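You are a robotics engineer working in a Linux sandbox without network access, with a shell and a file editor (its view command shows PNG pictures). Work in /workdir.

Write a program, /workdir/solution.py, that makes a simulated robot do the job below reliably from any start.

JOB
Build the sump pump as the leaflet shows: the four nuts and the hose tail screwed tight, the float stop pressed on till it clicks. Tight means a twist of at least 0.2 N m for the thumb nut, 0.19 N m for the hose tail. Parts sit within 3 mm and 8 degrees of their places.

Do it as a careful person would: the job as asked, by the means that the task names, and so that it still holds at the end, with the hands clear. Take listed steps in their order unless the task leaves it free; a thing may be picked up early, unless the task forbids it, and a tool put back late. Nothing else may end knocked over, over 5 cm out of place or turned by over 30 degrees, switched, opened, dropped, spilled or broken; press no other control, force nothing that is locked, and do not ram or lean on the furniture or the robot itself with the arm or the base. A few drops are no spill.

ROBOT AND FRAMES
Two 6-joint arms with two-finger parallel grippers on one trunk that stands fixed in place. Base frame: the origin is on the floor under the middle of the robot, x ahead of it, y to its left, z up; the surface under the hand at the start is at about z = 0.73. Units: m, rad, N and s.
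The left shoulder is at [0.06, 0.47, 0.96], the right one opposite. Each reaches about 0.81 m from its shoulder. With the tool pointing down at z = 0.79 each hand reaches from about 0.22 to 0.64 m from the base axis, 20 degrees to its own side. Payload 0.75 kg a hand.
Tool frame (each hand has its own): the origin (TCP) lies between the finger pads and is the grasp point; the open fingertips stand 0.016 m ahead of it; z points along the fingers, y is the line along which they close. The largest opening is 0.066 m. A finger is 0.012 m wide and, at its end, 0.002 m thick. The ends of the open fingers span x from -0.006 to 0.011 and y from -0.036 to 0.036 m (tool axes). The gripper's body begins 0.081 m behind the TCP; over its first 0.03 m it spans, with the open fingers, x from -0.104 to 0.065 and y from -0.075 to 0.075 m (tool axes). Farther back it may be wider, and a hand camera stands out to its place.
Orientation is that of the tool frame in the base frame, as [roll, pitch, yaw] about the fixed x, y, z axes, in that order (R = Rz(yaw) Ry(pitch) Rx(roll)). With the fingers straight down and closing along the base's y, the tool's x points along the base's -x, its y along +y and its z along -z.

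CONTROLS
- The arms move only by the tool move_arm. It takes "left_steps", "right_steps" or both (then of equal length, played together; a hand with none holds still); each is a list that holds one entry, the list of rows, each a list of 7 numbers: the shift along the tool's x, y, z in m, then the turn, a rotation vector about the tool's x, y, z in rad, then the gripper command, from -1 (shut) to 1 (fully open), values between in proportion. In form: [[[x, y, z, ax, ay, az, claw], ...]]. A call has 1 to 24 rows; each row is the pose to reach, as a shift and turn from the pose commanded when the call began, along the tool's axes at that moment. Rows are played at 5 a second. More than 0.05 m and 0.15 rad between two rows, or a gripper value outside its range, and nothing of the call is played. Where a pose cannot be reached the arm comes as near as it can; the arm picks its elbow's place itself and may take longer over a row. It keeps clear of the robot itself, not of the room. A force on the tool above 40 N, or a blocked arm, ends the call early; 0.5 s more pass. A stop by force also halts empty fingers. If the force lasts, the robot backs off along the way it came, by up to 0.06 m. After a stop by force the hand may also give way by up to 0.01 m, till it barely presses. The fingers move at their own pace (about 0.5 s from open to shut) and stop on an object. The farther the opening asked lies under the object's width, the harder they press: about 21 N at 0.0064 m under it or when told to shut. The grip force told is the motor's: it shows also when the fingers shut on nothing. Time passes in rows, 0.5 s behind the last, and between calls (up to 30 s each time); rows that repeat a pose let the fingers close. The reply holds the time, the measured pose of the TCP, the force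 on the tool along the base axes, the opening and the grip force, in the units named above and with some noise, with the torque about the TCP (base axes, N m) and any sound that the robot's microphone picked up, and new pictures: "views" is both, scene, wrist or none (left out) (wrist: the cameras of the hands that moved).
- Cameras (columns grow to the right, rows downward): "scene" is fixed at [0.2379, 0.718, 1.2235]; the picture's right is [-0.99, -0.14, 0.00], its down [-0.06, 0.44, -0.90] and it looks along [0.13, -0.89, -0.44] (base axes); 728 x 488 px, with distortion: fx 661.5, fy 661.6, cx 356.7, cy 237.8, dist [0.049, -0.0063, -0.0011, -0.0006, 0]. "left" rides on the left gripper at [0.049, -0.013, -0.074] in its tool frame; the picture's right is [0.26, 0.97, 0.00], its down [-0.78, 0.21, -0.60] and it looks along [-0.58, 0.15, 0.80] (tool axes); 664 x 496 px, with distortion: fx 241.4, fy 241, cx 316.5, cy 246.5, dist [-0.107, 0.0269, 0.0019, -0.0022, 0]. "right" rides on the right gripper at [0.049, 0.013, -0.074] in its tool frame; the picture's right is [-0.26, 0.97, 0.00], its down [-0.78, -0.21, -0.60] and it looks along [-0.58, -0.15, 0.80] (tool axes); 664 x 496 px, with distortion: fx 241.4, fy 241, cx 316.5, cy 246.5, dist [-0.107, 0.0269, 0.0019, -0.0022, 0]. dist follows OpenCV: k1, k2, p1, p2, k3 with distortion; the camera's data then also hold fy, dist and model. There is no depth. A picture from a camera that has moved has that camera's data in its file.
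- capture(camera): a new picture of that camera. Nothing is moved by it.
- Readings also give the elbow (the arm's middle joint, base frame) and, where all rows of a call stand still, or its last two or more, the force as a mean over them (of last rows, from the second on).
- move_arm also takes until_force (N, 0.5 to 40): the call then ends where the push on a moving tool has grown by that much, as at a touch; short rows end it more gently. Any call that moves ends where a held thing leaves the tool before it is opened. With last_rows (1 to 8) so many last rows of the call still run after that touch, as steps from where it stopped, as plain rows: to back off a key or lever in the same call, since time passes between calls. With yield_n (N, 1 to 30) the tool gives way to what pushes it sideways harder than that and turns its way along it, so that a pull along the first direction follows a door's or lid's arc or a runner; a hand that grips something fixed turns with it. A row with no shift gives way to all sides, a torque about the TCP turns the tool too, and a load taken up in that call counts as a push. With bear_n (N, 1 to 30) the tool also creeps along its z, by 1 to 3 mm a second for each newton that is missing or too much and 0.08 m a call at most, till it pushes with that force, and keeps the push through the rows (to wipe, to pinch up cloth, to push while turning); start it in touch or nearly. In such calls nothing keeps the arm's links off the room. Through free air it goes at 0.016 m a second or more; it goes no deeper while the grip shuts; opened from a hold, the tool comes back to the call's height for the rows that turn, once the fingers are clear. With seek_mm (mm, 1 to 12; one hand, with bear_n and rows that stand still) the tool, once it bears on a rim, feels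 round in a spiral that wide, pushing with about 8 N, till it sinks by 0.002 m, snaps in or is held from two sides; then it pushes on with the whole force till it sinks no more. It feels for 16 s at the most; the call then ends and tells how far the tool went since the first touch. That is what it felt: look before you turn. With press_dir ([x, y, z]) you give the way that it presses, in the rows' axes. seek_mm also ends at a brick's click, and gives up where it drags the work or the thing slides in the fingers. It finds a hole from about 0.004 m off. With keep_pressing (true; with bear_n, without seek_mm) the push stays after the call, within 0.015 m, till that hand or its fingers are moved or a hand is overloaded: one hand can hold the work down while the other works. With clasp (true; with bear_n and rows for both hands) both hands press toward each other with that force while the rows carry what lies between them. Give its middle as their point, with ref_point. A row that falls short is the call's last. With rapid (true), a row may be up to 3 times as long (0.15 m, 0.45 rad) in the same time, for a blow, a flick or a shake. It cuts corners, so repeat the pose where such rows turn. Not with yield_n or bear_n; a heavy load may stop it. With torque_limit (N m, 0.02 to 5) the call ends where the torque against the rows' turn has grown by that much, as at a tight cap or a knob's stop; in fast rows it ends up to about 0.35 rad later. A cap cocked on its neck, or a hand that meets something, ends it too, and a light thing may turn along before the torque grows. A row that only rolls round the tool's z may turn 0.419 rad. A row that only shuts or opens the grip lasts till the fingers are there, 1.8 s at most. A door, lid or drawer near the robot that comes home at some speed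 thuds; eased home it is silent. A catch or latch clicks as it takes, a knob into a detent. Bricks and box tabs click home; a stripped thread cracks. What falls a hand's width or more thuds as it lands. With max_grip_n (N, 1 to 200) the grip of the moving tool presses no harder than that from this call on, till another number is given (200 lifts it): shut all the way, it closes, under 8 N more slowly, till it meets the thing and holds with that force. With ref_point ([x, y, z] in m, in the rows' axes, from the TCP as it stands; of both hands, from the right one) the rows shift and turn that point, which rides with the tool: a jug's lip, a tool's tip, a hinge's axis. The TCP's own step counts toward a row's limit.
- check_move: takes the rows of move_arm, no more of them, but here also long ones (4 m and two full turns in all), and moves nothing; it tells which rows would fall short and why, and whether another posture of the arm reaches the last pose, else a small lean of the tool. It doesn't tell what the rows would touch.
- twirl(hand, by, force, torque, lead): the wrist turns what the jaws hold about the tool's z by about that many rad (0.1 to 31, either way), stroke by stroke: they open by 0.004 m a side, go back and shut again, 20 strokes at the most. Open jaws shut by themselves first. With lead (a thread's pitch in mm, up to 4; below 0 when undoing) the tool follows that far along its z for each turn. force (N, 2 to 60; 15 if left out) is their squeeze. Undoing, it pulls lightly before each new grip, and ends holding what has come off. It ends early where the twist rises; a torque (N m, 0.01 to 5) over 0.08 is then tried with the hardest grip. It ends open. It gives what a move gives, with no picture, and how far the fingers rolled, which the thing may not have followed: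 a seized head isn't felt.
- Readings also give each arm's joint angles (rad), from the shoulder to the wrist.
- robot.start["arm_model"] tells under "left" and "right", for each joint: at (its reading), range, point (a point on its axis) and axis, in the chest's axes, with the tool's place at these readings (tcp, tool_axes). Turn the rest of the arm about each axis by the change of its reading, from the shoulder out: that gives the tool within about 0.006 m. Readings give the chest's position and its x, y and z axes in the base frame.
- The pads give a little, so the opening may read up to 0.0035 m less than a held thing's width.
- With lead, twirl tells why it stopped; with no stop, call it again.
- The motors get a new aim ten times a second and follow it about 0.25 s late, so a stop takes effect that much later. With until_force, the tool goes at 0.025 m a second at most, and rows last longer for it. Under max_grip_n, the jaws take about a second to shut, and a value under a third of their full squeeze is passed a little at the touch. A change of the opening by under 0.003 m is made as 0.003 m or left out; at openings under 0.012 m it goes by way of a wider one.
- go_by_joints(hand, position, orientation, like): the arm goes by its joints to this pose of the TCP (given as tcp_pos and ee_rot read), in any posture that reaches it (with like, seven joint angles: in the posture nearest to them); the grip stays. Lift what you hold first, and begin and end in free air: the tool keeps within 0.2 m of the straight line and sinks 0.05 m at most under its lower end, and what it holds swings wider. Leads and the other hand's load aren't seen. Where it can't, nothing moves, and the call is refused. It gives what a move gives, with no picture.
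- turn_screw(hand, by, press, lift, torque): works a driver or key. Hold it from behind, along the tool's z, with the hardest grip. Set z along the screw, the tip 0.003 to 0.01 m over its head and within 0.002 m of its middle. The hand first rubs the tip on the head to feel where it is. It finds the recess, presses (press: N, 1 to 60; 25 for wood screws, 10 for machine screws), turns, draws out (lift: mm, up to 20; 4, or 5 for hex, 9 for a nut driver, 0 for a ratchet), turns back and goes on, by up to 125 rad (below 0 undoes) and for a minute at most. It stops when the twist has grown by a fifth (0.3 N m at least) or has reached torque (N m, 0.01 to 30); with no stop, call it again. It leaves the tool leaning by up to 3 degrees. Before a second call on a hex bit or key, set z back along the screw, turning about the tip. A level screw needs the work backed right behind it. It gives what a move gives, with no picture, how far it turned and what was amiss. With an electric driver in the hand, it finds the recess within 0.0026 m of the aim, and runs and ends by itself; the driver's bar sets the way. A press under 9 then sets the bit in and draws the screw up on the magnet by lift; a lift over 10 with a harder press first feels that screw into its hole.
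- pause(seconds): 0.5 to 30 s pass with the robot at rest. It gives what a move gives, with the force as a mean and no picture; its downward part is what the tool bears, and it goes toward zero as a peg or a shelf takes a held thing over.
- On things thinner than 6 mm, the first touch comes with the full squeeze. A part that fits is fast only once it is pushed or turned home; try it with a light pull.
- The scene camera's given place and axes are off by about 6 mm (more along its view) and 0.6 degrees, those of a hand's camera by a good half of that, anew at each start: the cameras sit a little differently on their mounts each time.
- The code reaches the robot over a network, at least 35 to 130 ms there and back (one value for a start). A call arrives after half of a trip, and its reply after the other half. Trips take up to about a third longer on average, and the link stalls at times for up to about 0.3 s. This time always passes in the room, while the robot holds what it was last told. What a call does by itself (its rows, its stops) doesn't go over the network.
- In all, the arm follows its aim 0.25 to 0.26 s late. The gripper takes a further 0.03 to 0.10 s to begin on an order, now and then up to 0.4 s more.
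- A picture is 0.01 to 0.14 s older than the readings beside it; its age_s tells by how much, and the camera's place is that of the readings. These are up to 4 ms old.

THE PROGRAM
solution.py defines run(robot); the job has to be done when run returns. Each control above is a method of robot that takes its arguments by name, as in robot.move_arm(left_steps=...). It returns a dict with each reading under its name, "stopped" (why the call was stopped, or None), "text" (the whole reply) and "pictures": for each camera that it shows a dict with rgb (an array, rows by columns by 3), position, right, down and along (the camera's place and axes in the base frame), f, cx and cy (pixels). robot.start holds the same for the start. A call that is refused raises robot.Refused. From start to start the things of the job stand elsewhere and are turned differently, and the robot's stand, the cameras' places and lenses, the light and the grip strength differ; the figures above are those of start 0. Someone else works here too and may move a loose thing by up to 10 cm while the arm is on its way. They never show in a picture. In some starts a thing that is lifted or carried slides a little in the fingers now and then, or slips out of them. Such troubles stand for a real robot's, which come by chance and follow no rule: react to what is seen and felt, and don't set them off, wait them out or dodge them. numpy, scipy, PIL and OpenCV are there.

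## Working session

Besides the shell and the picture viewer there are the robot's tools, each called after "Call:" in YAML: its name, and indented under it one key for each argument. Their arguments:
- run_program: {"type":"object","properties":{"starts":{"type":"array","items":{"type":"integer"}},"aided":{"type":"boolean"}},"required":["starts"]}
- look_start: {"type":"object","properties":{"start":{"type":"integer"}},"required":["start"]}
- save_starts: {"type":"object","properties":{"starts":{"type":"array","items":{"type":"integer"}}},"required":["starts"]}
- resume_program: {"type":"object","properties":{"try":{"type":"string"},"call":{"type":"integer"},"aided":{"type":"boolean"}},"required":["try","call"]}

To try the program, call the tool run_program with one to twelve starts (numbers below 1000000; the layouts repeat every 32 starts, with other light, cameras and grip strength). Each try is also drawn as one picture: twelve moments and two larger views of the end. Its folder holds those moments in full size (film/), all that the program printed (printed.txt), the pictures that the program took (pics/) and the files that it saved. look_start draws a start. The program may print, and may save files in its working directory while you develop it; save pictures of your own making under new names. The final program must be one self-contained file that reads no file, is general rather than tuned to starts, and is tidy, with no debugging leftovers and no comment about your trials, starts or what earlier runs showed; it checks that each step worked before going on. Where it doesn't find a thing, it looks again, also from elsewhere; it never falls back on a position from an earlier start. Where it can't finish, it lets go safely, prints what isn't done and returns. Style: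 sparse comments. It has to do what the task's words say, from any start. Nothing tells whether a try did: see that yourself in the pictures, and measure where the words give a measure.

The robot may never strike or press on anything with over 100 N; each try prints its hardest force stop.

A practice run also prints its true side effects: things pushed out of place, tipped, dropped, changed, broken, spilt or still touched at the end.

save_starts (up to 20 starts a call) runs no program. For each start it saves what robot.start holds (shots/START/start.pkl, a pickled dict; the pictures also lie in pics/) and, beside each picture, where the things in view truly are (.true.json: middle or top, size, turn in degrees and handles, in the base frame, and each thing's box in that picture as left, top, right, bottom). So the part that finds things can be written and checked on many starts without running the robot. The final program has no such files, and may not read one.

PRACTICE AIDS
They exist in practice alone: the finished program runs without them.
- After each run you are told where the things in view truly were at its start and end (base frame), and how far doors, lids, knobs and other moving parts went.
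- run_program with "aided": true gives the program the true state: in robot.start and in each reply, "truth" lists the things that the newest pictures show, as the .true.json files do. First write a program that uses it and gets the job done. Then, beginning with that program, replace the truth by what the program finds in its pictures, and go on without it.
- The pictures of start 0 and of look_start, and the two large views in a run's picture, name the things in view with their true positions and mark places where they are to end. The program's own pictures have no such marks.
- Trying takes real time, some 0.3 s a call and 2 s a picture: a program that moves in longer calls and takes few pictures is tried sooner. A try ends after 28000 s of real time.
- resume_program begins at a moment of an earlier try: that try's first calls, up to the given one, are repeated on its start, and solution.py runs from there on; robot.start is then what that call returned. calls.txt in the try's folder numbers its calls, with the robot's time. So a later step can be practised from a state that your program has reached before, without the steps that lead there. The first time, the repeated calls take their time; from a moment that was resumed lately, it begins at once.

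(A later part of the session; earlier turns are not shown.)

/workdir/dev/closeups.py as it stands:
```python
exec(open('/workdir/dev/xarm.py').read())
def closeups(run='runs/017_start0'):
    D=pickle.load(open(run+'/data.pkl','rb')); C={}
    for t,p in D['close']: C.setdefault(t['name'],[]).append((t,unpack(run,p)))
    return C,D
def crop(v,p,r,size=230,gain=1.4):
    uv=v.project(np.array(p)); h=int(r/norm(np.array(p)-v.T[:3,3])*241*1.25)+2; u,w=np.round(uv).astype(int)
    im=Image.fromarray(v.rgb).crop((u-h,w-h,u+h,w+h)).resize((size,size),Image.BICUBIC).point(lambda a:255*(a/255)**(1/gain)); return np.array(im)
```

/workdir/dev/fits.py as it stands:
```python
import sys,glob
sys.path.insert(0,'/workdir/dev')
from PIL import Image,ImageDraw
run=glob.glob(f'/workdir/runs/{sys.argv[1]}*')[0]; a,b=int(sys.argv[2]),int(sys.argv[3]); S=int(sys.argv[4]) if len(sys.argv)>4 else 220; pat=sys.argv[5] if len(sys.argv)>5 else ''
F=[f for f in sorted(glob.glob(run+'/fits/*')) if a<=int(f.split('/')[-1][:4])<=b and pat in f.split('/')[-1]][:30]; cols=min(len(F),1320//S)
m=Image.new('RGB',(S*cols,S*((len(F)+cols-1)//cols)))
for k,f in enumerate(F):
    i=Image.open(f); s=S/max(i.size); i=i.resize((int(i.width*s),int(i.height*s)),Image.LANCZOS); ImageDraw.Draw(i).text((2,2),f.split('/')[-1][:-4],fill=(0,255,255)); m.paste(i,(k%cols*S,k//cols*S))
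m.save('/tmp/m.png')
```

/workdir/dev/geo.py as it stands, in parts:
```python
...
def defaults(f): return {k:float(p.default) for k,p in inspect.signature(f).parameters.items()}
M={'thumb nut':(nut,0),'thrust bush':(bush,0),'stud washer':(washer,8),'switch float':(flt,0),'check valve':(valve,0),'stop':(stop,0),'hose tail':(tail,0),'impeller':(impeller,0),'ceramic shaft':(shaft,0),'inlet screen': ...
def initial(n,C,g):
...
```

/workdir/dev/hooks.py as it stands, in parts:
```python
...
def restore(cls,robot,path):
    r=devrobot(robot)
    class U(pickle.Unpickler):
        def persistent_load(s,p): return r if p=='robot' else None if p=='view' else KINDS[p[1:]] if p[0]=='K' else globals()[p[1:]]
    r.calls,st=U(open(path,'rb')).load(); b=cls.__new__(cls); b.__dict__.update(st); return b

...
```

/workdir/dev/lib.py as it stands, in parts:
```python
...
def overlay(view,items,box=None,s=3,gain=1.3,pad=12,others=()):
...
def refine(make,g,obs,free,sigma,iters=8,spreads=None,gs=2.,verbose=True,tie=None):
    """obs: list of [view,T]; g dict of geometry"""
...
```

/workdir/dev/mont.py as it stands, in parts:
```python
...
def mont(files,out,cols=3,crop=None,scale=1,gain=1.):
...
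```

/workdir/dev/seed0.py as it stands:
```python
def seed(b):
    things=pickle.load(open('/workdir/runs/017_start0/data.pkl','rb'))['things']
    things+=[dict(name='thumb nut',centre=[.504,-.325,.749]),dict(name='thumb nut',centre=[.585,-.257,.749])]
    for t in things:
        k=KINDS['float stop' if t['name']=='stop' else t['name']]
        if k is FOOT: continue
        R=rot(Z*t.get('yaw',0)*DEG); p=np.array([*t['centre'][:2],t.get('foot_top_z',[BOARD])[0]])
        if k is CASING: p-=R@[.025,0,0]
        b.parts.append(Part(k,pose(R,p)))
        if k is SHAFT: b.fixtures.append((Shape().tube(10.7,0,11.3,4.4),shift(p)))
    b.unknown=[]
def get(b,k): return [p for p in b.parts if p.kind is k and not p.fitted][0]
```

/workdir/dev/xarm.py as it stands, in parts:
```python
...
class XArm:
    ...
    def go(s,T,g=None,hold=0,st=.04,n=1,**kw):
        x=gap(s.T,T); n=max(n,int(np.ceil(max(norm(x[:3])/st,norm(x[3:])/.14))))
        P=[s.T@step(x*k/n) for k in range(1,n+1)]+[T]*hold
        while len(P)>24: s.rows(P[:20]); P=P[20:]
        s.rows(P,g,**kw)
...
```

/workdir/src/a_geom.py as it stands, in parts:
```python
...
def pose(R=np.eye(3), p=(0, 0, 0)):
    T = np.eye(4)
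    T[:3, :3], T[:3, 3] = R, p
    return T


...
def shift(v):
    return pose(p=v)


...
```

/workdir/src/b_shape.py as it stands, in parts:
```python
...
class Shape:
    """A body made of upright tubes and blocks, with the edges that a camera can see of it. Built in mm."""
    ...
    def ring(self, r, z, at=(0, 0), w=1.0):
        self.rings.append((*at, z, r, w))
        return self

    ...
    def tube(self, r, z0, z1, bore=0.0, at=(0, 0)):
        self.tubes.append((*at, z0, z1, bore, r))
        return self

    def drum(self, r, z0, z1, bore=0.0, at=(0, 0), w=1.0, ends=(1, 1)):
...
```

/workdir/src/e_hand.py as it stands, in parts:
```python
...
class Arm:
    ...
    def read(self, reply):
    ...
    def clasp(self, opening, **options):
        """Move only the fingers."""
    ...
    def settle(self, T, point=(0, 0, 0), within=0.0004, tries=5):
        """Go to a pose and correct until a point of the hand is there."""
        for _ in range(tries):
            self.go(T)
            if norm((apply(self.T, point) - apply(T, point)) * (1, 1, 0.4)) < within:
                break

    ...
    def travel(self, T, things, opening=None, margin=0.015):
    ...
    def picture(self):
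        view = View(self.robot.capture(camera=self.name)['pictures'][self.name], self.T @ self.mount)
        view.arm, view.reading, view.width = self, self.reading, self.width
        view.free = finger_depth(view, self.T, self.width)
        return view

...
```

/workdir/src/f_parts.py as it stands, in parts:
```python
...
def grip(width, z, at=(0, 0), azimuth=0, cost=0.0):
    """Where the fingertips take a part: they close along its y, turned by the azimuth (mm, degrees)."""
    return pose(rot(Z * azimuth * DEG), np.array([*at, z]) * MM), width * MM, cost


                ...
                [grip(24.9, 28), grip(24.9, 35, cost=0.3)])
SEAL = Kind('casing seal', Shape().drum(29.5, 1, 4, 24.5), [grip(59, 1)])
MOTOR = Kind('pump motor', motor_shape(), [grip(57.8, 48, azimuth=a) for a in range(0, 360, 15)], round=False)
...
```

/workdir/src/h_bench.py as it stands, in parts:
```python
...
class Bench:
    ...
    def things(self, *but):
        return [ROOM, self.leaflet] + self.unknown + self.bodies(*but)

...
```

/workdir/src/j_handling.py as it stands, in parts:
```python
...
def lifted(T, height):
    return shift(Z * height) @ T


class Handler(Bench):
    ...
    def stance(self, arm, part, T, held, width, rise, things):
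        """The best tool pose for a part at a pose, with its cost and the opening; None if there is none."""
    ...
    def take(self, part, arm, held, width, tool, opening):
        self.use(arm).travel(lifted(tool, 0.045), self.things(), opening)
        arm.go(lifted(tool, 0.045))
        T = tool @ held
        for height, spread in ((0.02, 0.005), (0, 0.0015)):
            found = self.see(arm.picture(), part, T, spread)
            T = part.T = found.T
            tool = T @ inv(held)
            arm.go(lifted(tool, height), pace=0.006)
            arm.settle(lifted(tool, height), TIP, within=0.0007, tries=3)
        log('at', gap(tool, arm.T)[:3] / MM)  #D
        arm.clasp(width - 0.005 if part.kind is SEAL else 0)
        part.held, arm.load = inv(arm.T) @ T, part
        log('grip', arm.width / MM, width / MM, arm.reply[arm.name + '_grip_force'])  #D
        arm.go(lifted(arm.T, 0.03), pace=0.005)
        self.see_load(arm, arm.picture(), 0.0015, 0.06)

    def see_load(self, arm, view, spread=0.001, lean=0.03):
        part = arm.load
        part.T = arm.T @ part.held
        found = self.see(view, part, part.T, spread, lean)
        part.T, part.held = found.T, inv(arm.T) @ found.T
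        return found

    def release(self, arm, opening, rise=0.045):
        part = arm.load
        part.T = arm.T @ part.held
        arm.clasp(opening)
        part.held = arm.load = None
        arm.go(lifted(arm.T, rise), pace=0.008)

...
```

View /tmp/m.png

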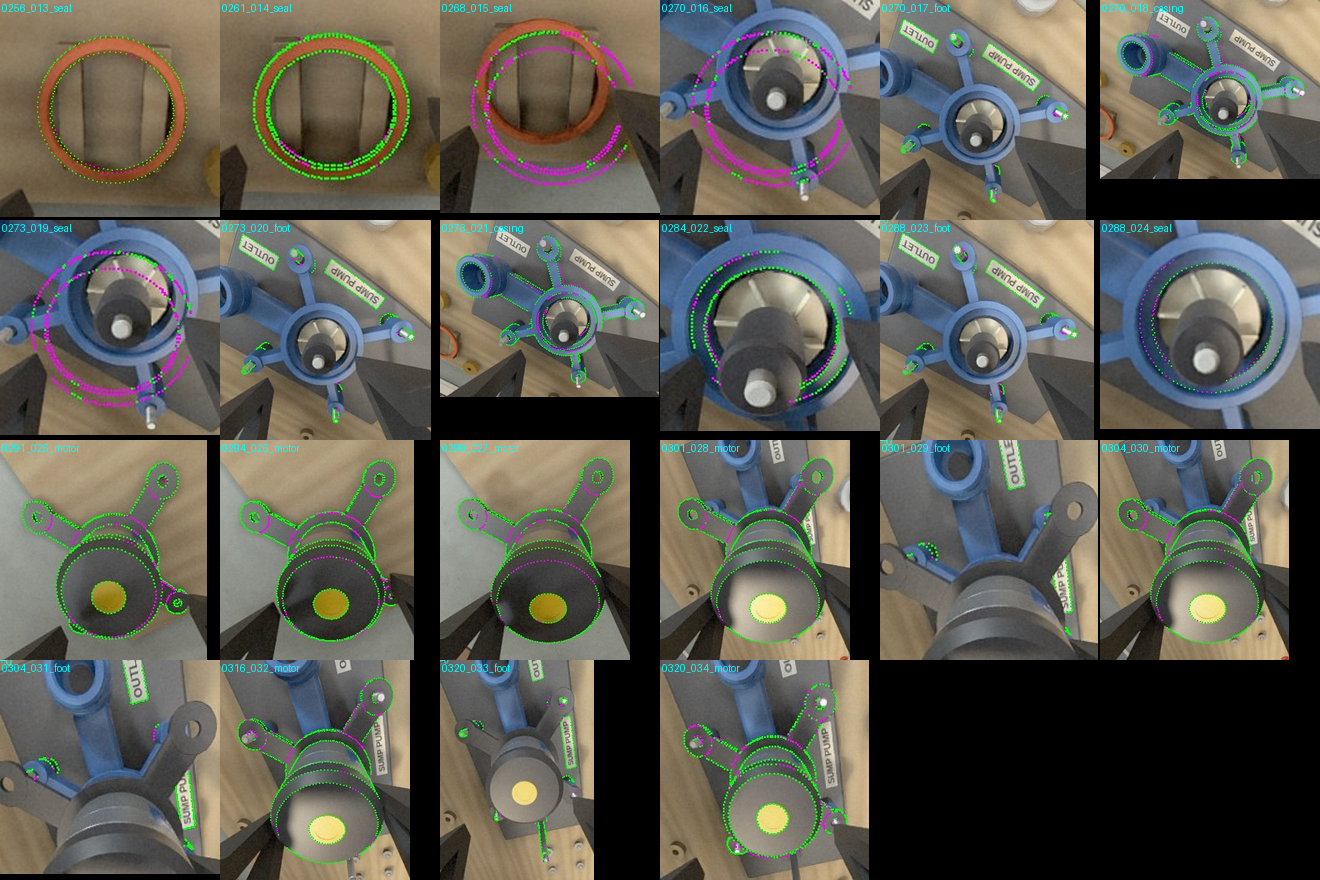

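```bash
cd /workdir; cat > solution.py <<'E'
exec(open('/workdir/dev/put1.py').read())
def run(robot):
    b=restore(Handler,robot,'/workdir/runs/025_start0/ck_impeller.pkl'); p=get(b,SEAL); arm=b.arms[0]
    for k,(g,tilt,roll,ws) in enumerate(((grip(59,-1),0,0,(.055,.05)),(grip(59,-1),0,0,(.045,)),(grip(5,0,(0,27)),0,0,(0,)),(grip(5,0,(0,27)),0,-12,(0,)))):
        held=inv(g[0]@pose(rot(X*roll*DEG)@rot(Y*tilt*DEG)@DOWN)@shift(-TIP)); c,tool,op=b.stance(arm,p,p.T,held,g[1],.04,b.things(p)); log('---',k,c)
        arm.travel(lifted(tool,.04),b.things(),op); T=tool@held
        for h,sp in((.015,.005),(0,.0015)):
            T=p.T=b.see(arm.picture(),p,T,sp).T; tool=T@inv(held); arm.go(lifted(tool,h),pace=.006); arm.settle(lifted(tool,h),TIP,.0007,3)
        for w in ws:
            arm.clasp(w); log('w',arm.width*1e3,arm.reply['right_grip_force']); b.see(arm.picture(),p,T,.001)
        p.held=inv(arm.T)@T; arm.load=p; at=arm.T; arm.go(lifted(at,.025),pace=.005); log('w',arm.width*1e3,arm.reply['right_grip_force']); h=p.held; b.see_load(arm,arm.picture(),.002,.1); p.held=h
        arm.go(at,pace=.005); b.release(arm,op); p.T=T
E
```

```text
(no output)
```

Call:
resume_program:
  try: "025_start0"
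  call: 253
  aided: true

```text
start 0: the program ran to its end; ended at 417 s after 65 calls; force stops 0; side effects: none; picture: runs/026_start0/film.png
truly, at the start (base frame, m): pump foot middle [0.427, -0.157, 0.794], turned -89.0 degrees; inlet screen middle [0.55, -0.043, 0.75], turned -95.0 degrees; ceramic shaft middle [0.571, -0.1, 0.779], turned -89.0 degrees; thrust bush middle [0.319, -0.136, 0.746], turned 70.0 degrees; pump casing middle [0.581, 0.185, 0.764], turned 168.0 degrees; impeller middle [0.536, -0.171, 0.764], turned 13.0 degrees; casing seal middle [0.569, -0.31, 0.754], turned -89.0 degrees; pump motor middle [0.543, -0.533, 0.781], turned 164.0 degrees; stud washer middle [0.425, 0.01, 0.751], turned -89.0 degrees; stud washer middle [0.425, 0.062, 0.751], turned -89.0 degrees; stud washer middle [0.37, 0.01, 0.751], turned -89.0 degrees; stud washer middle [0.37, 0.062, 0.751], turned -89.0 degrees; check valve middle [0.316, 0.163, 0.759], turned 38.0 degrees; switch float middle [0.415, -0.515, 0.76], turned -21.0 degrees; thumb nut middle [0.336, -0.453, 0.749], turned -96.0 degrees; thumb nut middle [0.392, -0.398, 0.749], turned 144.0 degrees
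truly, at the end (base frame, m): pump foot middle [0.427, -0.157, 0.794], turned -89.0 degrees; inlet screen middle [0.426, -0.161, 0.762], turned -91.0 degrees; ceramic shaft middle [0.427, -0.162, 0.795], turned -74.0 degrees; thrust bush middle [0.427, -0.162, 0.776], turned 60.0 degrees; pump casing middle [0.428, -0.186, 0.794], turned -89.0 degrees; impeller middle [0.428, -0.162, 0.803], turned 30.0 degrees; casing seal middle [0.561, -0.292, 0.75], turned -94.0 degrees; pump motor middle [0.543, -0.533, 0.781], turned 164.0 degrees; stud washer middle [0.37, 0.01, 0.751], turned -89.0 degrees; stud washer middle [0.37, 0.062, 0.751], turned -89.0 degrees; check valve middle [0.316, 0.163, 0.759], turned 38.0 degrees; switch float middle [0.415, -0.515, 0.76], turned -21.0 degrees; thumb nut middle [0.336, -0.453, 0.749], turned -96.0 degrees; thumb nut middle [0.392, -0.398, 0.749], turned 144.0 degrees; thumb nut middle [0.504, -0.325, 0.749], turned 25.0 degrees; thumb nut middle [0.599, -0.25, 0.749], turned 89.0 degrees
```

```bash
cd /workdir; cat runs/026_start0/log.txt; python3 dev/fits.py 026 256 999 220
```

```text
[253] --- 0 0.04
[255]   see casing seal 0.82 268 [-8.2,-2.6,1.6] [-0.9,-0.5,0.] | err -7.2,-4.7,2.1 tilt 1.0/0
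[260]   see casing seal 0.79 371 [0.,-0.,0.2] [-0.1,-0.5,0.] | err -7.2,-4.7,2.3 tilt 1.4/0
[263] w 55.20 0.50
[264]   see casing seal 0.73 338 [1.8,-0.7,-3.4] [2.2,-3.8,0.] | err -5.3,-5.1,-1.1 tilt 4.9/0
[265] w 49.60 4.10
[266]   see casing seal 0.45 307 [1.1,1.6,-1.7] [2.6,-2.4,0.] | err -6.5,-3.0,0.5 tilt 3.7/0
[267] w 50.40 0.10
[268]   see casing seal 0.52 373 [-0.5,-0.4,-17.8] [-10.,-8.7,-0.] | err -7.1,-4.2,8.6 tilt 14.7/0
[271] --- 1 0.06
[273]   see casing seal 0.80 266 [-3.,9.6,-0.2] [-0.9,-0.5,0.] | err -6.7,-4.2,1.9 tilt 2.5/2
[278]   see casing seal 0.70 372 [-0.,-0.4,-0.1] [-0.6,-0.7,-0.] | err -6.7,-4.6,1.8 tilt 3.4/2
[281] w 45.40 1.10
[282]   see casing seal 0.35 298 [-0.8,0.6,-2.3] [2.5,-1.4,-0.] | err -5.6,-2.5,-0.6 tilt 3.6/0
[283] w 45.10 0.00
[284]   see casing seal 0.25 294 [-0.5,0.2,-1.9] [8.7,-9.8,0.] | err -6.0,-2.7,22.9 tilt 13.6/4
[287] --- 2 0.06
[289]   see casing seal 0.75 243 [-8.1,6.8,-4.6] [1.9,-4.4,0.] | err -6.4,-4.9,0.7 tilt 7.9/11
[292]   see casing seal 0.79 280 [0.,-0.2,1.1] [2.,-2.1,-0.] | err -6.8,-5.1,1.7 tilt 10.5/11
[297] w 4.50 21.10
[298]   see casing seal 0.75 198 [2.4,1.8,0.7] [-1.3,-1.5,-0.] | err -7.0,-5.6,1.9 tilt 11.6/12
[299] w 4.50 20.90
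[300]   see casing seal 0.73 198 [2.4,1.8,0.6] [-1.3,-2.5,-0.] | err -6.6,-5.0,1.3 tilt 12.2/12
[303] --- 3 0.13
[305]   see casing seal 0.84 230 [-1.3,1.2,-0.6] [0.3,0.,-0.] | err -7.5,-4.8,1.3 tilt 10.7/11
[309]   see casing seal 0.81 288 [-0.,0.1,0.5] [0.3,0.1,0.] | err -7.6,-4.7,1.8 tilt 11.0/11
[312] w 4.20 21.20
[313]   see casing seal 0.39 194 [2.3,1.,2.9] [-4.6,0.6,0.] | err -6.9,-5.9,-2.1 tilt 6.3/6
[314] w 4.20 21.10
[315]   see casing seal 0.61 203 [0.9,-0.7,3.8] [-15.5,7.6,0.] | err -8.6,-4.6,-1.8 tilt 7.4/5
```

View /tmp/m.png

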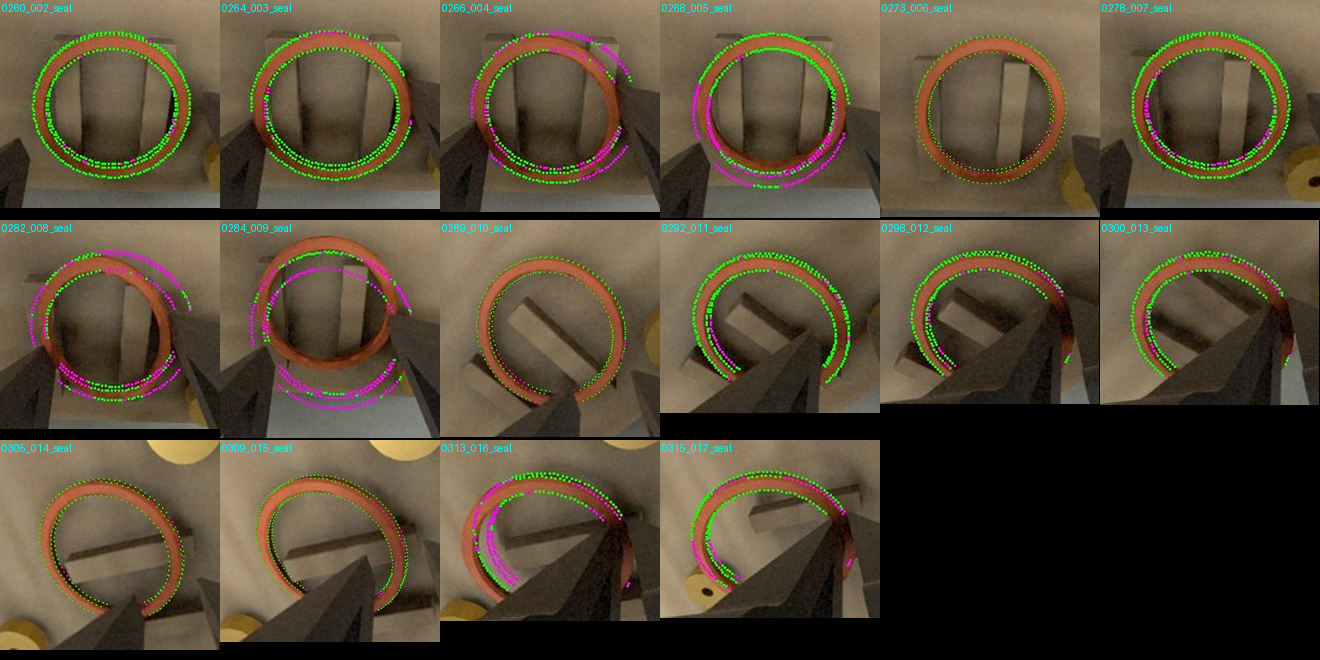

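```bash
cd /workdir; export OMP_NUM_THREADS=1; sed -i 's/\[grip(59, 1)\]/[grip(5, 1, (0, 27)), grip(5, 1, (0, -27))]/' src/f_parts.py; sed -i 's/arm.clasp(width - 0.005 if part.kind is SEAL else 0)/arm.clasp(0)/' src/j_handling.py; cat > /tmp/a.py <<'E'
exec(open('/workdir/dev/geo.py').read())
C,D=closeups(); ims=[]
def imp(r=21.7,zd=2.,rm=12.45,zc=42.5,h=44,b=4.4,zm=14.6,rt=11.3): return Shape().tube(r,0,zd).ring(r,zd).drum(rm,zm,zc,ends=(1,.7)).tube(rt,0,h).ring(b,h).ring(rt,h,w=.7)
M['impeller']=(imp,0); g=defaults(imp); obs=initial('impeller',C,g); obs=[obs[k] for k in (0,1,3,4)]
g=refine(imp,g,obs,[k for k in g if k!='h'],[.002,.002,.002,.01,.01,.01],10,[2,2,1.5,1.2,1,1,.8,.8,.8,.8],gs=3,tie=[.0001]*3+[.002]*3); print([T[2,3] for v,T in obs])
for v,T in obs[1:]: ims.append(overlay(v,[(imp(**g),T)],s=3,gain=2.2,pad=6))
mont(ims,'/tmp/m.png',3)
E
python3 /tmp/a.py
```

```text
r=21.90(0.04), zd=1.47(0.16), rm=12.39(0.04), zc=42.26(0.14), b=4.22(0.07), zm=14.43(0.21), rt=11.15(0.06)
scores [0.69 0.76 0.73 0.76]
[np.float64(0.7434072346154718), np.float64(0.7432845851593337), np.float64(0.7436774395275328), np.float64(0.7434134328227257)]
```

View /tmp/m.png

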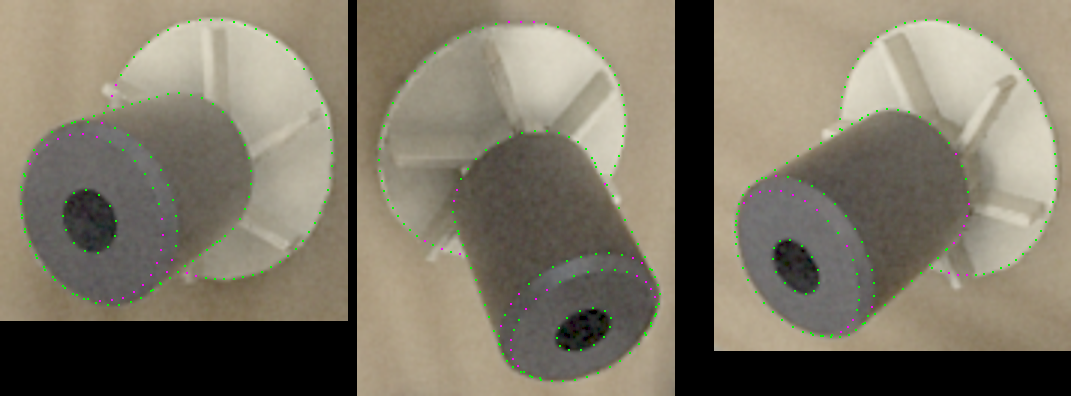

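```bash
cd /workdir; ls; wc -l src/*.py dev/*.py; cat src/a_geom.py src/b_shape.py src/c_vision.py
```

```text
dev
pics
runs
shots
solution.py
src
start0
tools_truth.py
   89 src/a_geom.py
  184 src/b_shape.py
  135 src/c_vision.py
   47 src/d_kin.py
  264 src/e_hand.py
  120 src/f_parts.py
   68 src/g_scene.py
   93 src/h_bench.py
  161 src/j_handling.py
   26 dev/base0.py
   18 dev/cam.py
    8 dev/closeups.py
   24 dev/collect1.py
   23 dev/collect2.py
   53 dev/errfit.py
   37 dev/finger_geo.py
    9 dev/fits.py
   26 dev/foot_geo.py
   40 dev/geo.py
   43 dev/hooks.py
   52 dev/lib.py
   24 dev/mont.py
    9 dev/offline.py
   19 dev/plot.py
   47 dev/put1.py
   22 dev/rec.py
   35 dev/sagfit.py
   12 dev/seed0.py
   46 dev/xarm.py
 1734 total
import copy
import functools
import itertools

import cv2
import numpy as np
from scipy import ndimage
from scipy.optimize import least_squares
from scipy.spatial.transform import Rotation

MM = 0.001
DEG = np.pi / 180
X, Y, Z = np.eye(3)


class Trouble(Exception):
    """A step did not work as planned."""


# ---------------------------------------------------------------- geometry

def unit(v):
    v = np.asarray(v, float)
    return v / np.maximum(np.linalg.norm(v, axis=-1, keepdims=True), 1e-12)


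def norm(v):
    return float(np.linalg.norm(v))


def rot(v):
    return cv2.Rodrigues(np.asarray(v, float).reshape(3))[0]


def rotvec(R):
    return Rotation.from_matrix(R).as_rotvec()


def pose(R=np.eye(3), p=(0, 0, 0)):
    T = np.eye(4)
    T[:3, :3], T[:3, 3] = R, p
    return T


def inv(T):
    return pose(T[:3, :3].T, -T[:3, :3].T @ T[:3, 3])


def apply(T, P):
    return np.asarray(P) @ T[:3, :3].T + T[:3, 3]


def shift(v):
    return pose(p=v)


def turn(v, about=(0, 0, 0)):
    R = rot(v)
    return pose(R, about - R @ about)


def step(x):
    return pose(rot(x[3:]), x[:3])


def gap(A, B):
    """The step, in A's axes, that leads from pose A to pose B."""
    D = inv(A) @ B
    return np.r_[D[:3, 3], rotvec(D[:3, :3])]


def swing(a, b):
    """The shortest rotation vector that takes direction a to direction b."""
    c = np.cross(a, b)
    if norm(c) < 1e-9 and np.dot(a, b) < 0:
        return np.pi * unit(np.cross(a, [0.6, 0.48, 0.64]))
    return unit(c) * np.arctan2(norm(c), np.dot(a, b))


def angle(a, b):
    return norm(swing(a, b))


def wrap(a):
    return (a + np.pi) % (2 * np.pi) - np.pi


def heading(v):
    return np.arctan2(v[1], v[0])


# ---------------------------------------------------------------- shapes

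class Shape:
    """A body made of upright tubes and blocks, with the edges that a camera can see of it. Built in mm."""

    def __init__(self):
        self.rings, self.walls, self.lines, self.tubes, self.blocks = [], [], [], [], []
        self.middle = np.zeros(3)
        self.cache = {}

    def ring(self, r, z, at=(0, 0), w=1.0):
        self.rings.append((*at, z, r, w))
        return self

    def wall(self, r, z0, z1, at=(0, 0), w=1.0, r1=None):
        self.walls.append((*at, z0, r, z1, r if r1 is None else r1, w))
        return self

    def tube(self, r, z0, z1, bore=0.0, at=(0, 0)):
        self.tubes.append((*at, z0, z1, bore, r))
        return self

    def drum(self, r, z0, z1, bore=0.0, at=(0, 0), w=1.0, ends=(1, 1)):
        self.tube(r, z0, z1, bore, at).wall(r, z0, z1, at, w)
        for z, end in zip((z0, z1), ends):
            if end:
                self.ring(r, z, at, w * end)
                if bore:
                    self.ring(bore, z, at, w * end)
        return self

    def line(self, a, b, w=1.0):
        self.lines.append((*a, *b, w))
        return self

    def frame(self, at, half, z, w=1.0):
        c = [(at[0] + i * half[0], at[1] + j * half[1], z) for i, j in ((1, 1), (-1, 1), (-1, -1), (1, -1))]
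        for k in range(4):
            self.line(c[k - 1], c[k], w)
        return self

    def block(self, at, half, z0, z1, yaw=0.0):
        self.blocks.append((*at, z0, z1, *half, yaw))
        return self

    def add(self, other, at=(0, 0, 0), w=1.0):
        x, y, z = at
        self.rings += [(np.add(e, (x, y, z, 0, 0)) * (1, 1, 1, 1, w)) for e in other.rings if w]
        self.walls += [(np.add(e, (x, y, z, 0, z, 0, 0)) * (1, 1, 1, 1, 1, 1, w)) for e in other.walls if w]
        self.lines += [(np.add(e, (x, y, z, x, y, z, 0)) * (1, 1, 1, 1, 1, 1, w)) for e in other.lines if w]
        self.tubes += [np.add(e, (x, y, z, z, 0, 0)) for e in other.tubes]
        self.blocks += [np.add(e, (x, y, z, z, 0, 0, 0)) for e in other.blocks]
        return self

    def points(self, spacing):
        """Points along all edges; those of a wall lie on its axis, with its radius beside them."""
        P, tangent, radius, weight, curve = [], [], [], [], []

        def put(p, t, r, w):
            P.append(p)
            tangent.append(np.broadcast_to(t, p.shape))
            radius.append(np.broadcast_to(r, len(p)))
            weight.append(np.full(len(p), w))
            curve.append(np.full(len(p), len(curve)))

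        def spread(length):
            n = max(1, int(length / spacing + 0.37))
            return (np.arange(n) + 0.5) / n

        for x, y, z, r, w in self.rings:
            a = 2 * np.pi * spread(max(2 * np.pi * r, 8 * spacing))
            c, s = np.cos(a), np.sin(a)
            put(np.c_[x + r * c, y + r * s, z + 0 * a], np.c_[-s, c, 0 * a], 0, w)
        for x, y, z0, r0, z1, r1, w in self.walls:
            u = spread(abs(z1 - z0) * 0.7)
            for side in (1, -1):
                put(np.c_[x + 0 * u, y + 0 * u, z0 + u * (z1 - z0)], (side * (r1 - r0), 0, z1 - z0),
                    side * (r0 + u * (r1 - r0)), w)
        for *ends, w in self.lines:
            a, b = np.array(ends[:3]), np.array(ends[3:])
            put(a + spread(norm(b - a))[:, None] * (b - a), b - a, 0, w)
        P, tangent, radius, weight, curve = map(np.concatenate, (P, tangent, radius, weight, curve))
        return P * MM, unit(tangent), radius * MM, weight, curve

    def outline(self, eye, spacing):
        level = int(np.clip(round(2 * np.log2(spacing / MM)), -1, 5))
        if level not in self.cache:
            self.cache[level] = self.points(2 ** (level / 2))
        P, tangent, radius, weight, curve = self.cache[level]
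        P, tangent, weight = P.copy(), tangent.copy(), weight.copy()
        k = radius != 0
        to_eye, r, t = eye - P[k], radius[k], tangent[k]
        flat = np.hypot(to_eye[:, 0], to_eye[:, 1]) + 1e-9
        flare = np.sign(r) * t[:, 0] / t[:, 2]
        c = (abs(r) + flare * to_eye[:, 2]) / flat
        a = heading(to_eye.T) + np.sign(r) * np.arccos(np.clip(c, -1, 1))
        out = np.c_[np.cos(a), np.sin(a), 0 * a]
        P[k] += out * abs(r)[:, None]
        tangent[k] = out * flare[:, None] + Z
        weight[k] *= (abs(c) < 0.97) * np.minimum(1, 1.4 * flat / np.linalg.norm(to_eye, axis=1))
        return P, tangent, weight, curve

    def hides(self, eye, P, slack=0.25):
        """Which of the points the body hides from the eye."""
        P = P / MM
        D = eye / MM - P
        D[abs(D) < 1e-6] = 1e-6
        hidden = np.zeros(len(P), bool)
        (px, py, pz), (dx, dy, dz) = P.T[:, :, None], D.T[:, :, None]

        def slab(p, d, lo, hi, t0=0.0, t1=1.0):
            a, b = (lo + slack - p) / d, (hi - slack - p) / d
            return np.maximum(np.minimum(a, b), t0), np.minimum(np.maximum(a, b), t1)

        if self.tubes:
            x, y, z0, z1, bore, r = np.array(self.tubes).T
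            t0, t1 = slab(pz, dz, z0, z1)
            a, b, c = dx * dx + dy * dy, (px - x) * dx + (py - y) * dy, (px - x) ** 2 + (py - y) ** 2
            t = np.minimum(np.maximum(-b / a, t0), t1)
            far = np.maximum((a * t0 + 2 * b) * t0, (a * t1 + 2 * b) * t1) + c
            hidden |= ((t0 < t1) & ((a * t + 2 * b) * t + c < (r - slack) ** 2) & (far > (bore + slack) ** 2)).any(1)
        if self.blocks:
            x, y, z0, z1, ha, hb, yaw = np.array(self.blocks).T
            c, s = np.cos(yaw), np.sin(yaw)
            t0, t1 = slab(pz, dz, z0, z1)
            t0, t1 = slab((px - x) * c + (py - y) * s, dx * c + dy * s + 1e-9, -ha, ha, t0, t1)
            t0, t1 = slab((py - y) * c - (px - x) * s, dy * c - dx * s + 1e-9, -hb, hb, t0, t1)
            hidden |= (t0 < t1).any(1)
        return hidden

    def distance(self, P):
        """How far each point lies outside the body."""
        px, py, pz = (P / MM).T[:, :, None]
        sides = []
        if self.tubes:
            x, y, z0, z1, bore, r = np.array(self.tubes).T
            rho = np.hypot(px - x, py - y)
            sides.append([np.maximum(rho - r, np.where(bore > 0, bore, -r) - rho), np.maximum(z0 - pz, pz - z1)])
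        if self.blocks:
            x, y, z0, z1, ha, hb, yaw = np.array(self.blocks).T
            c, s = np.cos(yaw), np.sin(yaw)
            sides.append([abs((px - x) * c + (py - y) * s) - ha, abs((py - y) * c - (px - x) * s) - hb,
                          np.maximum(z0 - pz, pz - z1)])
        d = [np.linalg.norm(np.maximum(s, 0), axis=0) + np.minimum(np.max(s, 0), 0) for s in sides]
        return np.hstack(d).min(1) * MM

    def skin(self):
        """Points spread over the body's surface, some 6 mm apart."""
        if 'skin' not in self.cache:
            def span(a, b):
                return np.linspace(a, b, int(abs(b - a) / 7) + 2)
            P = [(x + u * np.cos(a), y + u * np.sin(a), z) for x, y, z0, z1, bore, r in self.tubes
                 for z in span(z0, z1) for u in (span(bore, r) if z in (z0, z1) else [r])
                 for a in np.linspace(0, 2 * np.pi, int(u) + 6, endpoint=False)]
            P += [rot(Z * yaw) @ (u, v, z) + (x, y, 0) for x, y, z0, z1, ha, hb, yaw in self.blocks
                  for u in span(-ha, ha) for v in span(-hb, hb) for z in (z0, z1)]
            self.cache['skin'] = np.array(P) * MM
        return self.cache['skin']

    def bounds(self):
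        if 'bounds' not in self.cache:
            ends = [((x - r, y - r, z0), (x + r, y + r, z1)) for x, y, z0, z1, _, r in self.tubes]
            for x, y, z0, z1, ha, hb, yaw in self.blocks:
                a, b, _ = abs(rot(Z * yaw)) @ (ha, hb, 0)
                ends.append(((x - a, y - b, z0), (x + a, y + b, z1)))
            self.cache['bounds'] = np.min(ends, (0, 1)) * MM, np.max(ends, (0, 1)) * MM
        return self.cache['bounds']


def clearance(balls, things, limit=0.03):
    """The least gap between balls (x, y, z, radius) and things (shape, pose), up to the limit."""
    for shape, T in things:
        P = apply(inv(T), balls[:, :3])
        lo, hi = shape.bounds()
        near = np.maximum(lo - P, P - hi).max(1) < balls[:, 3] + limit
        if near.any():
            limit = min(limit, (shape.distance(P[near]) - balls[near, 3]).min())
    return limit


def moved(T, balls):
    return np.c_[apply(T, balls[:, :3]), balls[:, 3]]


# ---------------------------------------------------------------- pictures

class View:
    """A picture, the pose of its camera and, for each pixel, how far it sees before it meets the hand."""

    def __init__(self, pic, T=None):
        self.rgb = np.asarray(pic['rgb'])
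        self.number = pic.get('number')  #D
        self.f = np.array([pic['f'], pic.get('fy', pic['f'])])
        self.c = np.array([pic['cx'], pic['cy']])
        self.dist = np.array(pic.get('dist', [0.0] * 5), float)
        u, _, v = np.linalg.svd(np.array([pic['right'], pic['down'], pic['along']], float).T)
        self.T = pose(u @ v, pic['position']) if T is None else T
        self.size = np.array(self.rgb.shape[1::-1])
        self.free = np.full(self.rgb.shape[:2], 9.0, np.float32)
        self.tone = cv2.GaussianBlur(self.rgb.astype(np.float32), (0, 0), 0.6)

    def lens(self, Q):
        z = np.maximum(Q[..., 2], 1e-4)
        x, y = np.clip(Q[..., 0] / z, -4, 4), np.clip(Q[..., 1] / z, -4, 4)
        k1, k2, p1, p2 = self.dist[:4]
        r2 = x * x + y * y
        s = 1 + r2 * (k1 + k2 * r2)
        return np.stack([x * s + 2 * p1 * x * y + p2 * (r2 + 2 * x * x),
                         y * s + 2 * p2 * x * y + p1 * (r2 + 2 * y * y)], -1) * self.f + self.c

    def project(self, P):
        return self.lens(apply(inv(self.T), P))

    def rays(self, uv):
        K = np.array([[self.f[0], 0, self.c[0]], [0, self.f[1], self.c[1]], [0, 0, 1]])
        n = cv2.undistortPointsIter(np.asarray(uv, float).reshape(-1, 1, 2), K, self.dist, None, None, (3, 30, 1e-6))
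        return unit(np.c_[n[:, 0], np.ones(len(n))]) @ self.T[:3, :3].T

    def at_height(self, uv, z):
        r, eye = self.rays(uv), self.T[:3, 3]
        return eye + r * (z - eye[2]) / np.minimum(r[:, 2:], -1e-3)

    def shows(self, uv, margin=3, depth=1.0):
        inside = ((uv >= margin) & (uv < self.size - 1 - margin)).all(-1)
        k = np.where(inside[..., None], uv + 0.5, 0).astype(int)
        return inside & (self.free[k[..., 1], k[..., 0]] > depth)


def sample(img, uv):
    flat = np.asarray(uv, np.float32).reshape(-1, 2)
    n = len(flat)
    grid = np.resize(flat, (n // 512 + 1, 512, 2))
    out = cv2.remap(img, grid, None, cv2.INTER_LINEAR, borderMode=cv2.BORDER_REPLICATE)
    return out.reshape(-1, *img.shape[2:])[:n].reshape(*np.shape(uv)[:-1], *img.shape[2:])


class Edges:
    """The visible edge points of a shape at a pose, with the picture's edge strength across each of them."""

    def __init__(self, view, shape, T, reach, others=()):
        C = inv(view.T) @ T
        eye = inv(C)[:3, 3]
        P, tangent, weight, curve = shape.outline(eye, 3.0 * norm(eye - shape.middle) / view.f[0])
        Q = apply(C, P)
        uv = view.lens(Q)
        ok = view.shows(uv, 3, Q[:, 2]) & (Q[:, 2] > 0.01)
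        self.total = weight.sum()
        ok[ok] = ~shape.hides(eye, P[ok])
        for other, To in others:
            O = inv(To) @ T
            ok[ok] = ~other.hides(apply(O, eye), apply(O, P[ok]))
        self.index = np.flatnonzero(ok)
        self.P, self.weight, self.curve, self.uv, Q = P[ok], weight[ok], curve[ok], uv[ok], Q[ok]
        slope = np.stack([view.lens(Q + 1e-5 * a) - self.uv for a in C[:3, :3].T], -1) / 1e-5
        along = unit(np.einsum('nij,nj->ni', slope, tangent[ok]))
        self.normal = along[:, ::-1] * [1, -1]
        g = np.einsum('ni,nij->nj', self.normal, slope)
        self.J = np.c_[g, np.cross(self.P, g)]
        self.d = np.arange(-reach, reach + 0.1, 0.5)
        across = np.r_[self.d[0] - [1, 0.5], self.d, self.d[-1] + [0.5, 1]]
        grid = (self.uv[:, None, None] + across[:, None, None] * self.normal[:, None, None]
                + np.array([-2.0, -1, 0, 1, 2])[:, None] * along[:, None, None])
        tone = sample(view.tone, grid).mean(2) + 45
        tone /= tone.mean(1, keepdims=True)
        change = (tone[:, 4:] - tone[:, :-4] + 2 * (tone[:, 3:-1] - tone[:, 1:-3])) / 4
        grey = change.mean(-1)
        S = np.sqrt(grey ** 2 + 4 * ((change - grey[..., None]) ** 2).mean(-1))
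        S *= view.shows(grid[:, 2:-2, 2], 1, Q[:, 2:])
        lo, mid, hi = S[:, :-2], S[:, 1:-1], S[:, 2:]
        contrast = mid / tone[:, 3:-3].mean(-1)
        self.peak = ((mid > lo) & (mid >= hi) & (lo > 0) & (hi > 0)) * contrast ** 2 / (contrast ** 2 + 0.03 ** 2)
        self.peak *= np.sqrt(mid / (ndimage.maximum_filter1d(S, 13, axis=1)[:, 1:-1] + 1e-9))
        self.where = self.d[1:-1] + 0.25 * (hi - lo) / np.maximum(2 * mid - lo - hi, 1e-9) * (self.peak > 0)

    def match(self, expected, spread):
        """Where each point's edge probably lies, and how sure that is."""
        p = self.peak * np.exp(-0.5 * ((self.where - expected[:, None]) / spread) ** 2)
        s = p.sum(1)
        return (p * self.where).sum(1) / (s + 1e-9), s / (s + 0.15)

    def support(self, tolerance=0.8):
        if not len(self.P):
            return np.zeros(0)
        return (self.peak * np.exp(-0.5 * (self.where / tolerance) ** 2)).max(1)


class Fit:
    """A pose found in pictures: score is the mean support of its edges, count their number, cov its covariance."""

    def __init__(self, T, score, count, cov):
        self.T, self.score, self.count, self.cov = T, score, count, cov
        self.p, self.axis = T[:3, 3], T[:3, 2]


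def fit(views, shape, T, sigma, spreads=(4, 2, 1), prior=None, others=()):
    """Lay a shape on the pictures' edges. sigma: how far each of its six freedoms may stray from the prior."""
    prior = T if prior is None else prior
    sigma = np.asarray(sigma, float)
    info = np.diag(sigma ** -2.0) if sigma.ndim == 1 else np.linalg.inv(sigma)
    H = info
    for spread in spreads:
        edges = [e for e in (Edges(v, shape, T, int(2.5 * spread + 2), others) for v in views) if len(e.P)]
        if not edges:
            break
        x, off = np.zeros(6), gap(prior, T)
        for s in spread * np.array([1, 1, 0.85, 0.7, 0.6]):
            H, b = info.copy(), -info @ off
            for e in edges:
                d, sure = e.match(e.J @ x, s)
                w = e.weight * sure / (1 + s * s)
                H += e.J.T @ (e.J * w[:, None])
                b += e.J.T @ (w * d)
            x = np.linalg.solve(H, b)
        T = T @ step(x)
    edges = [Edges(v, shape, T, 4, others) for v in views]
    count = sum(e.weight.sum() for e in edges)
    return Fit(T, sum(e.weight @ e.support() for e in edges) / (count + 4), count, np.linalg.inv(H))
```

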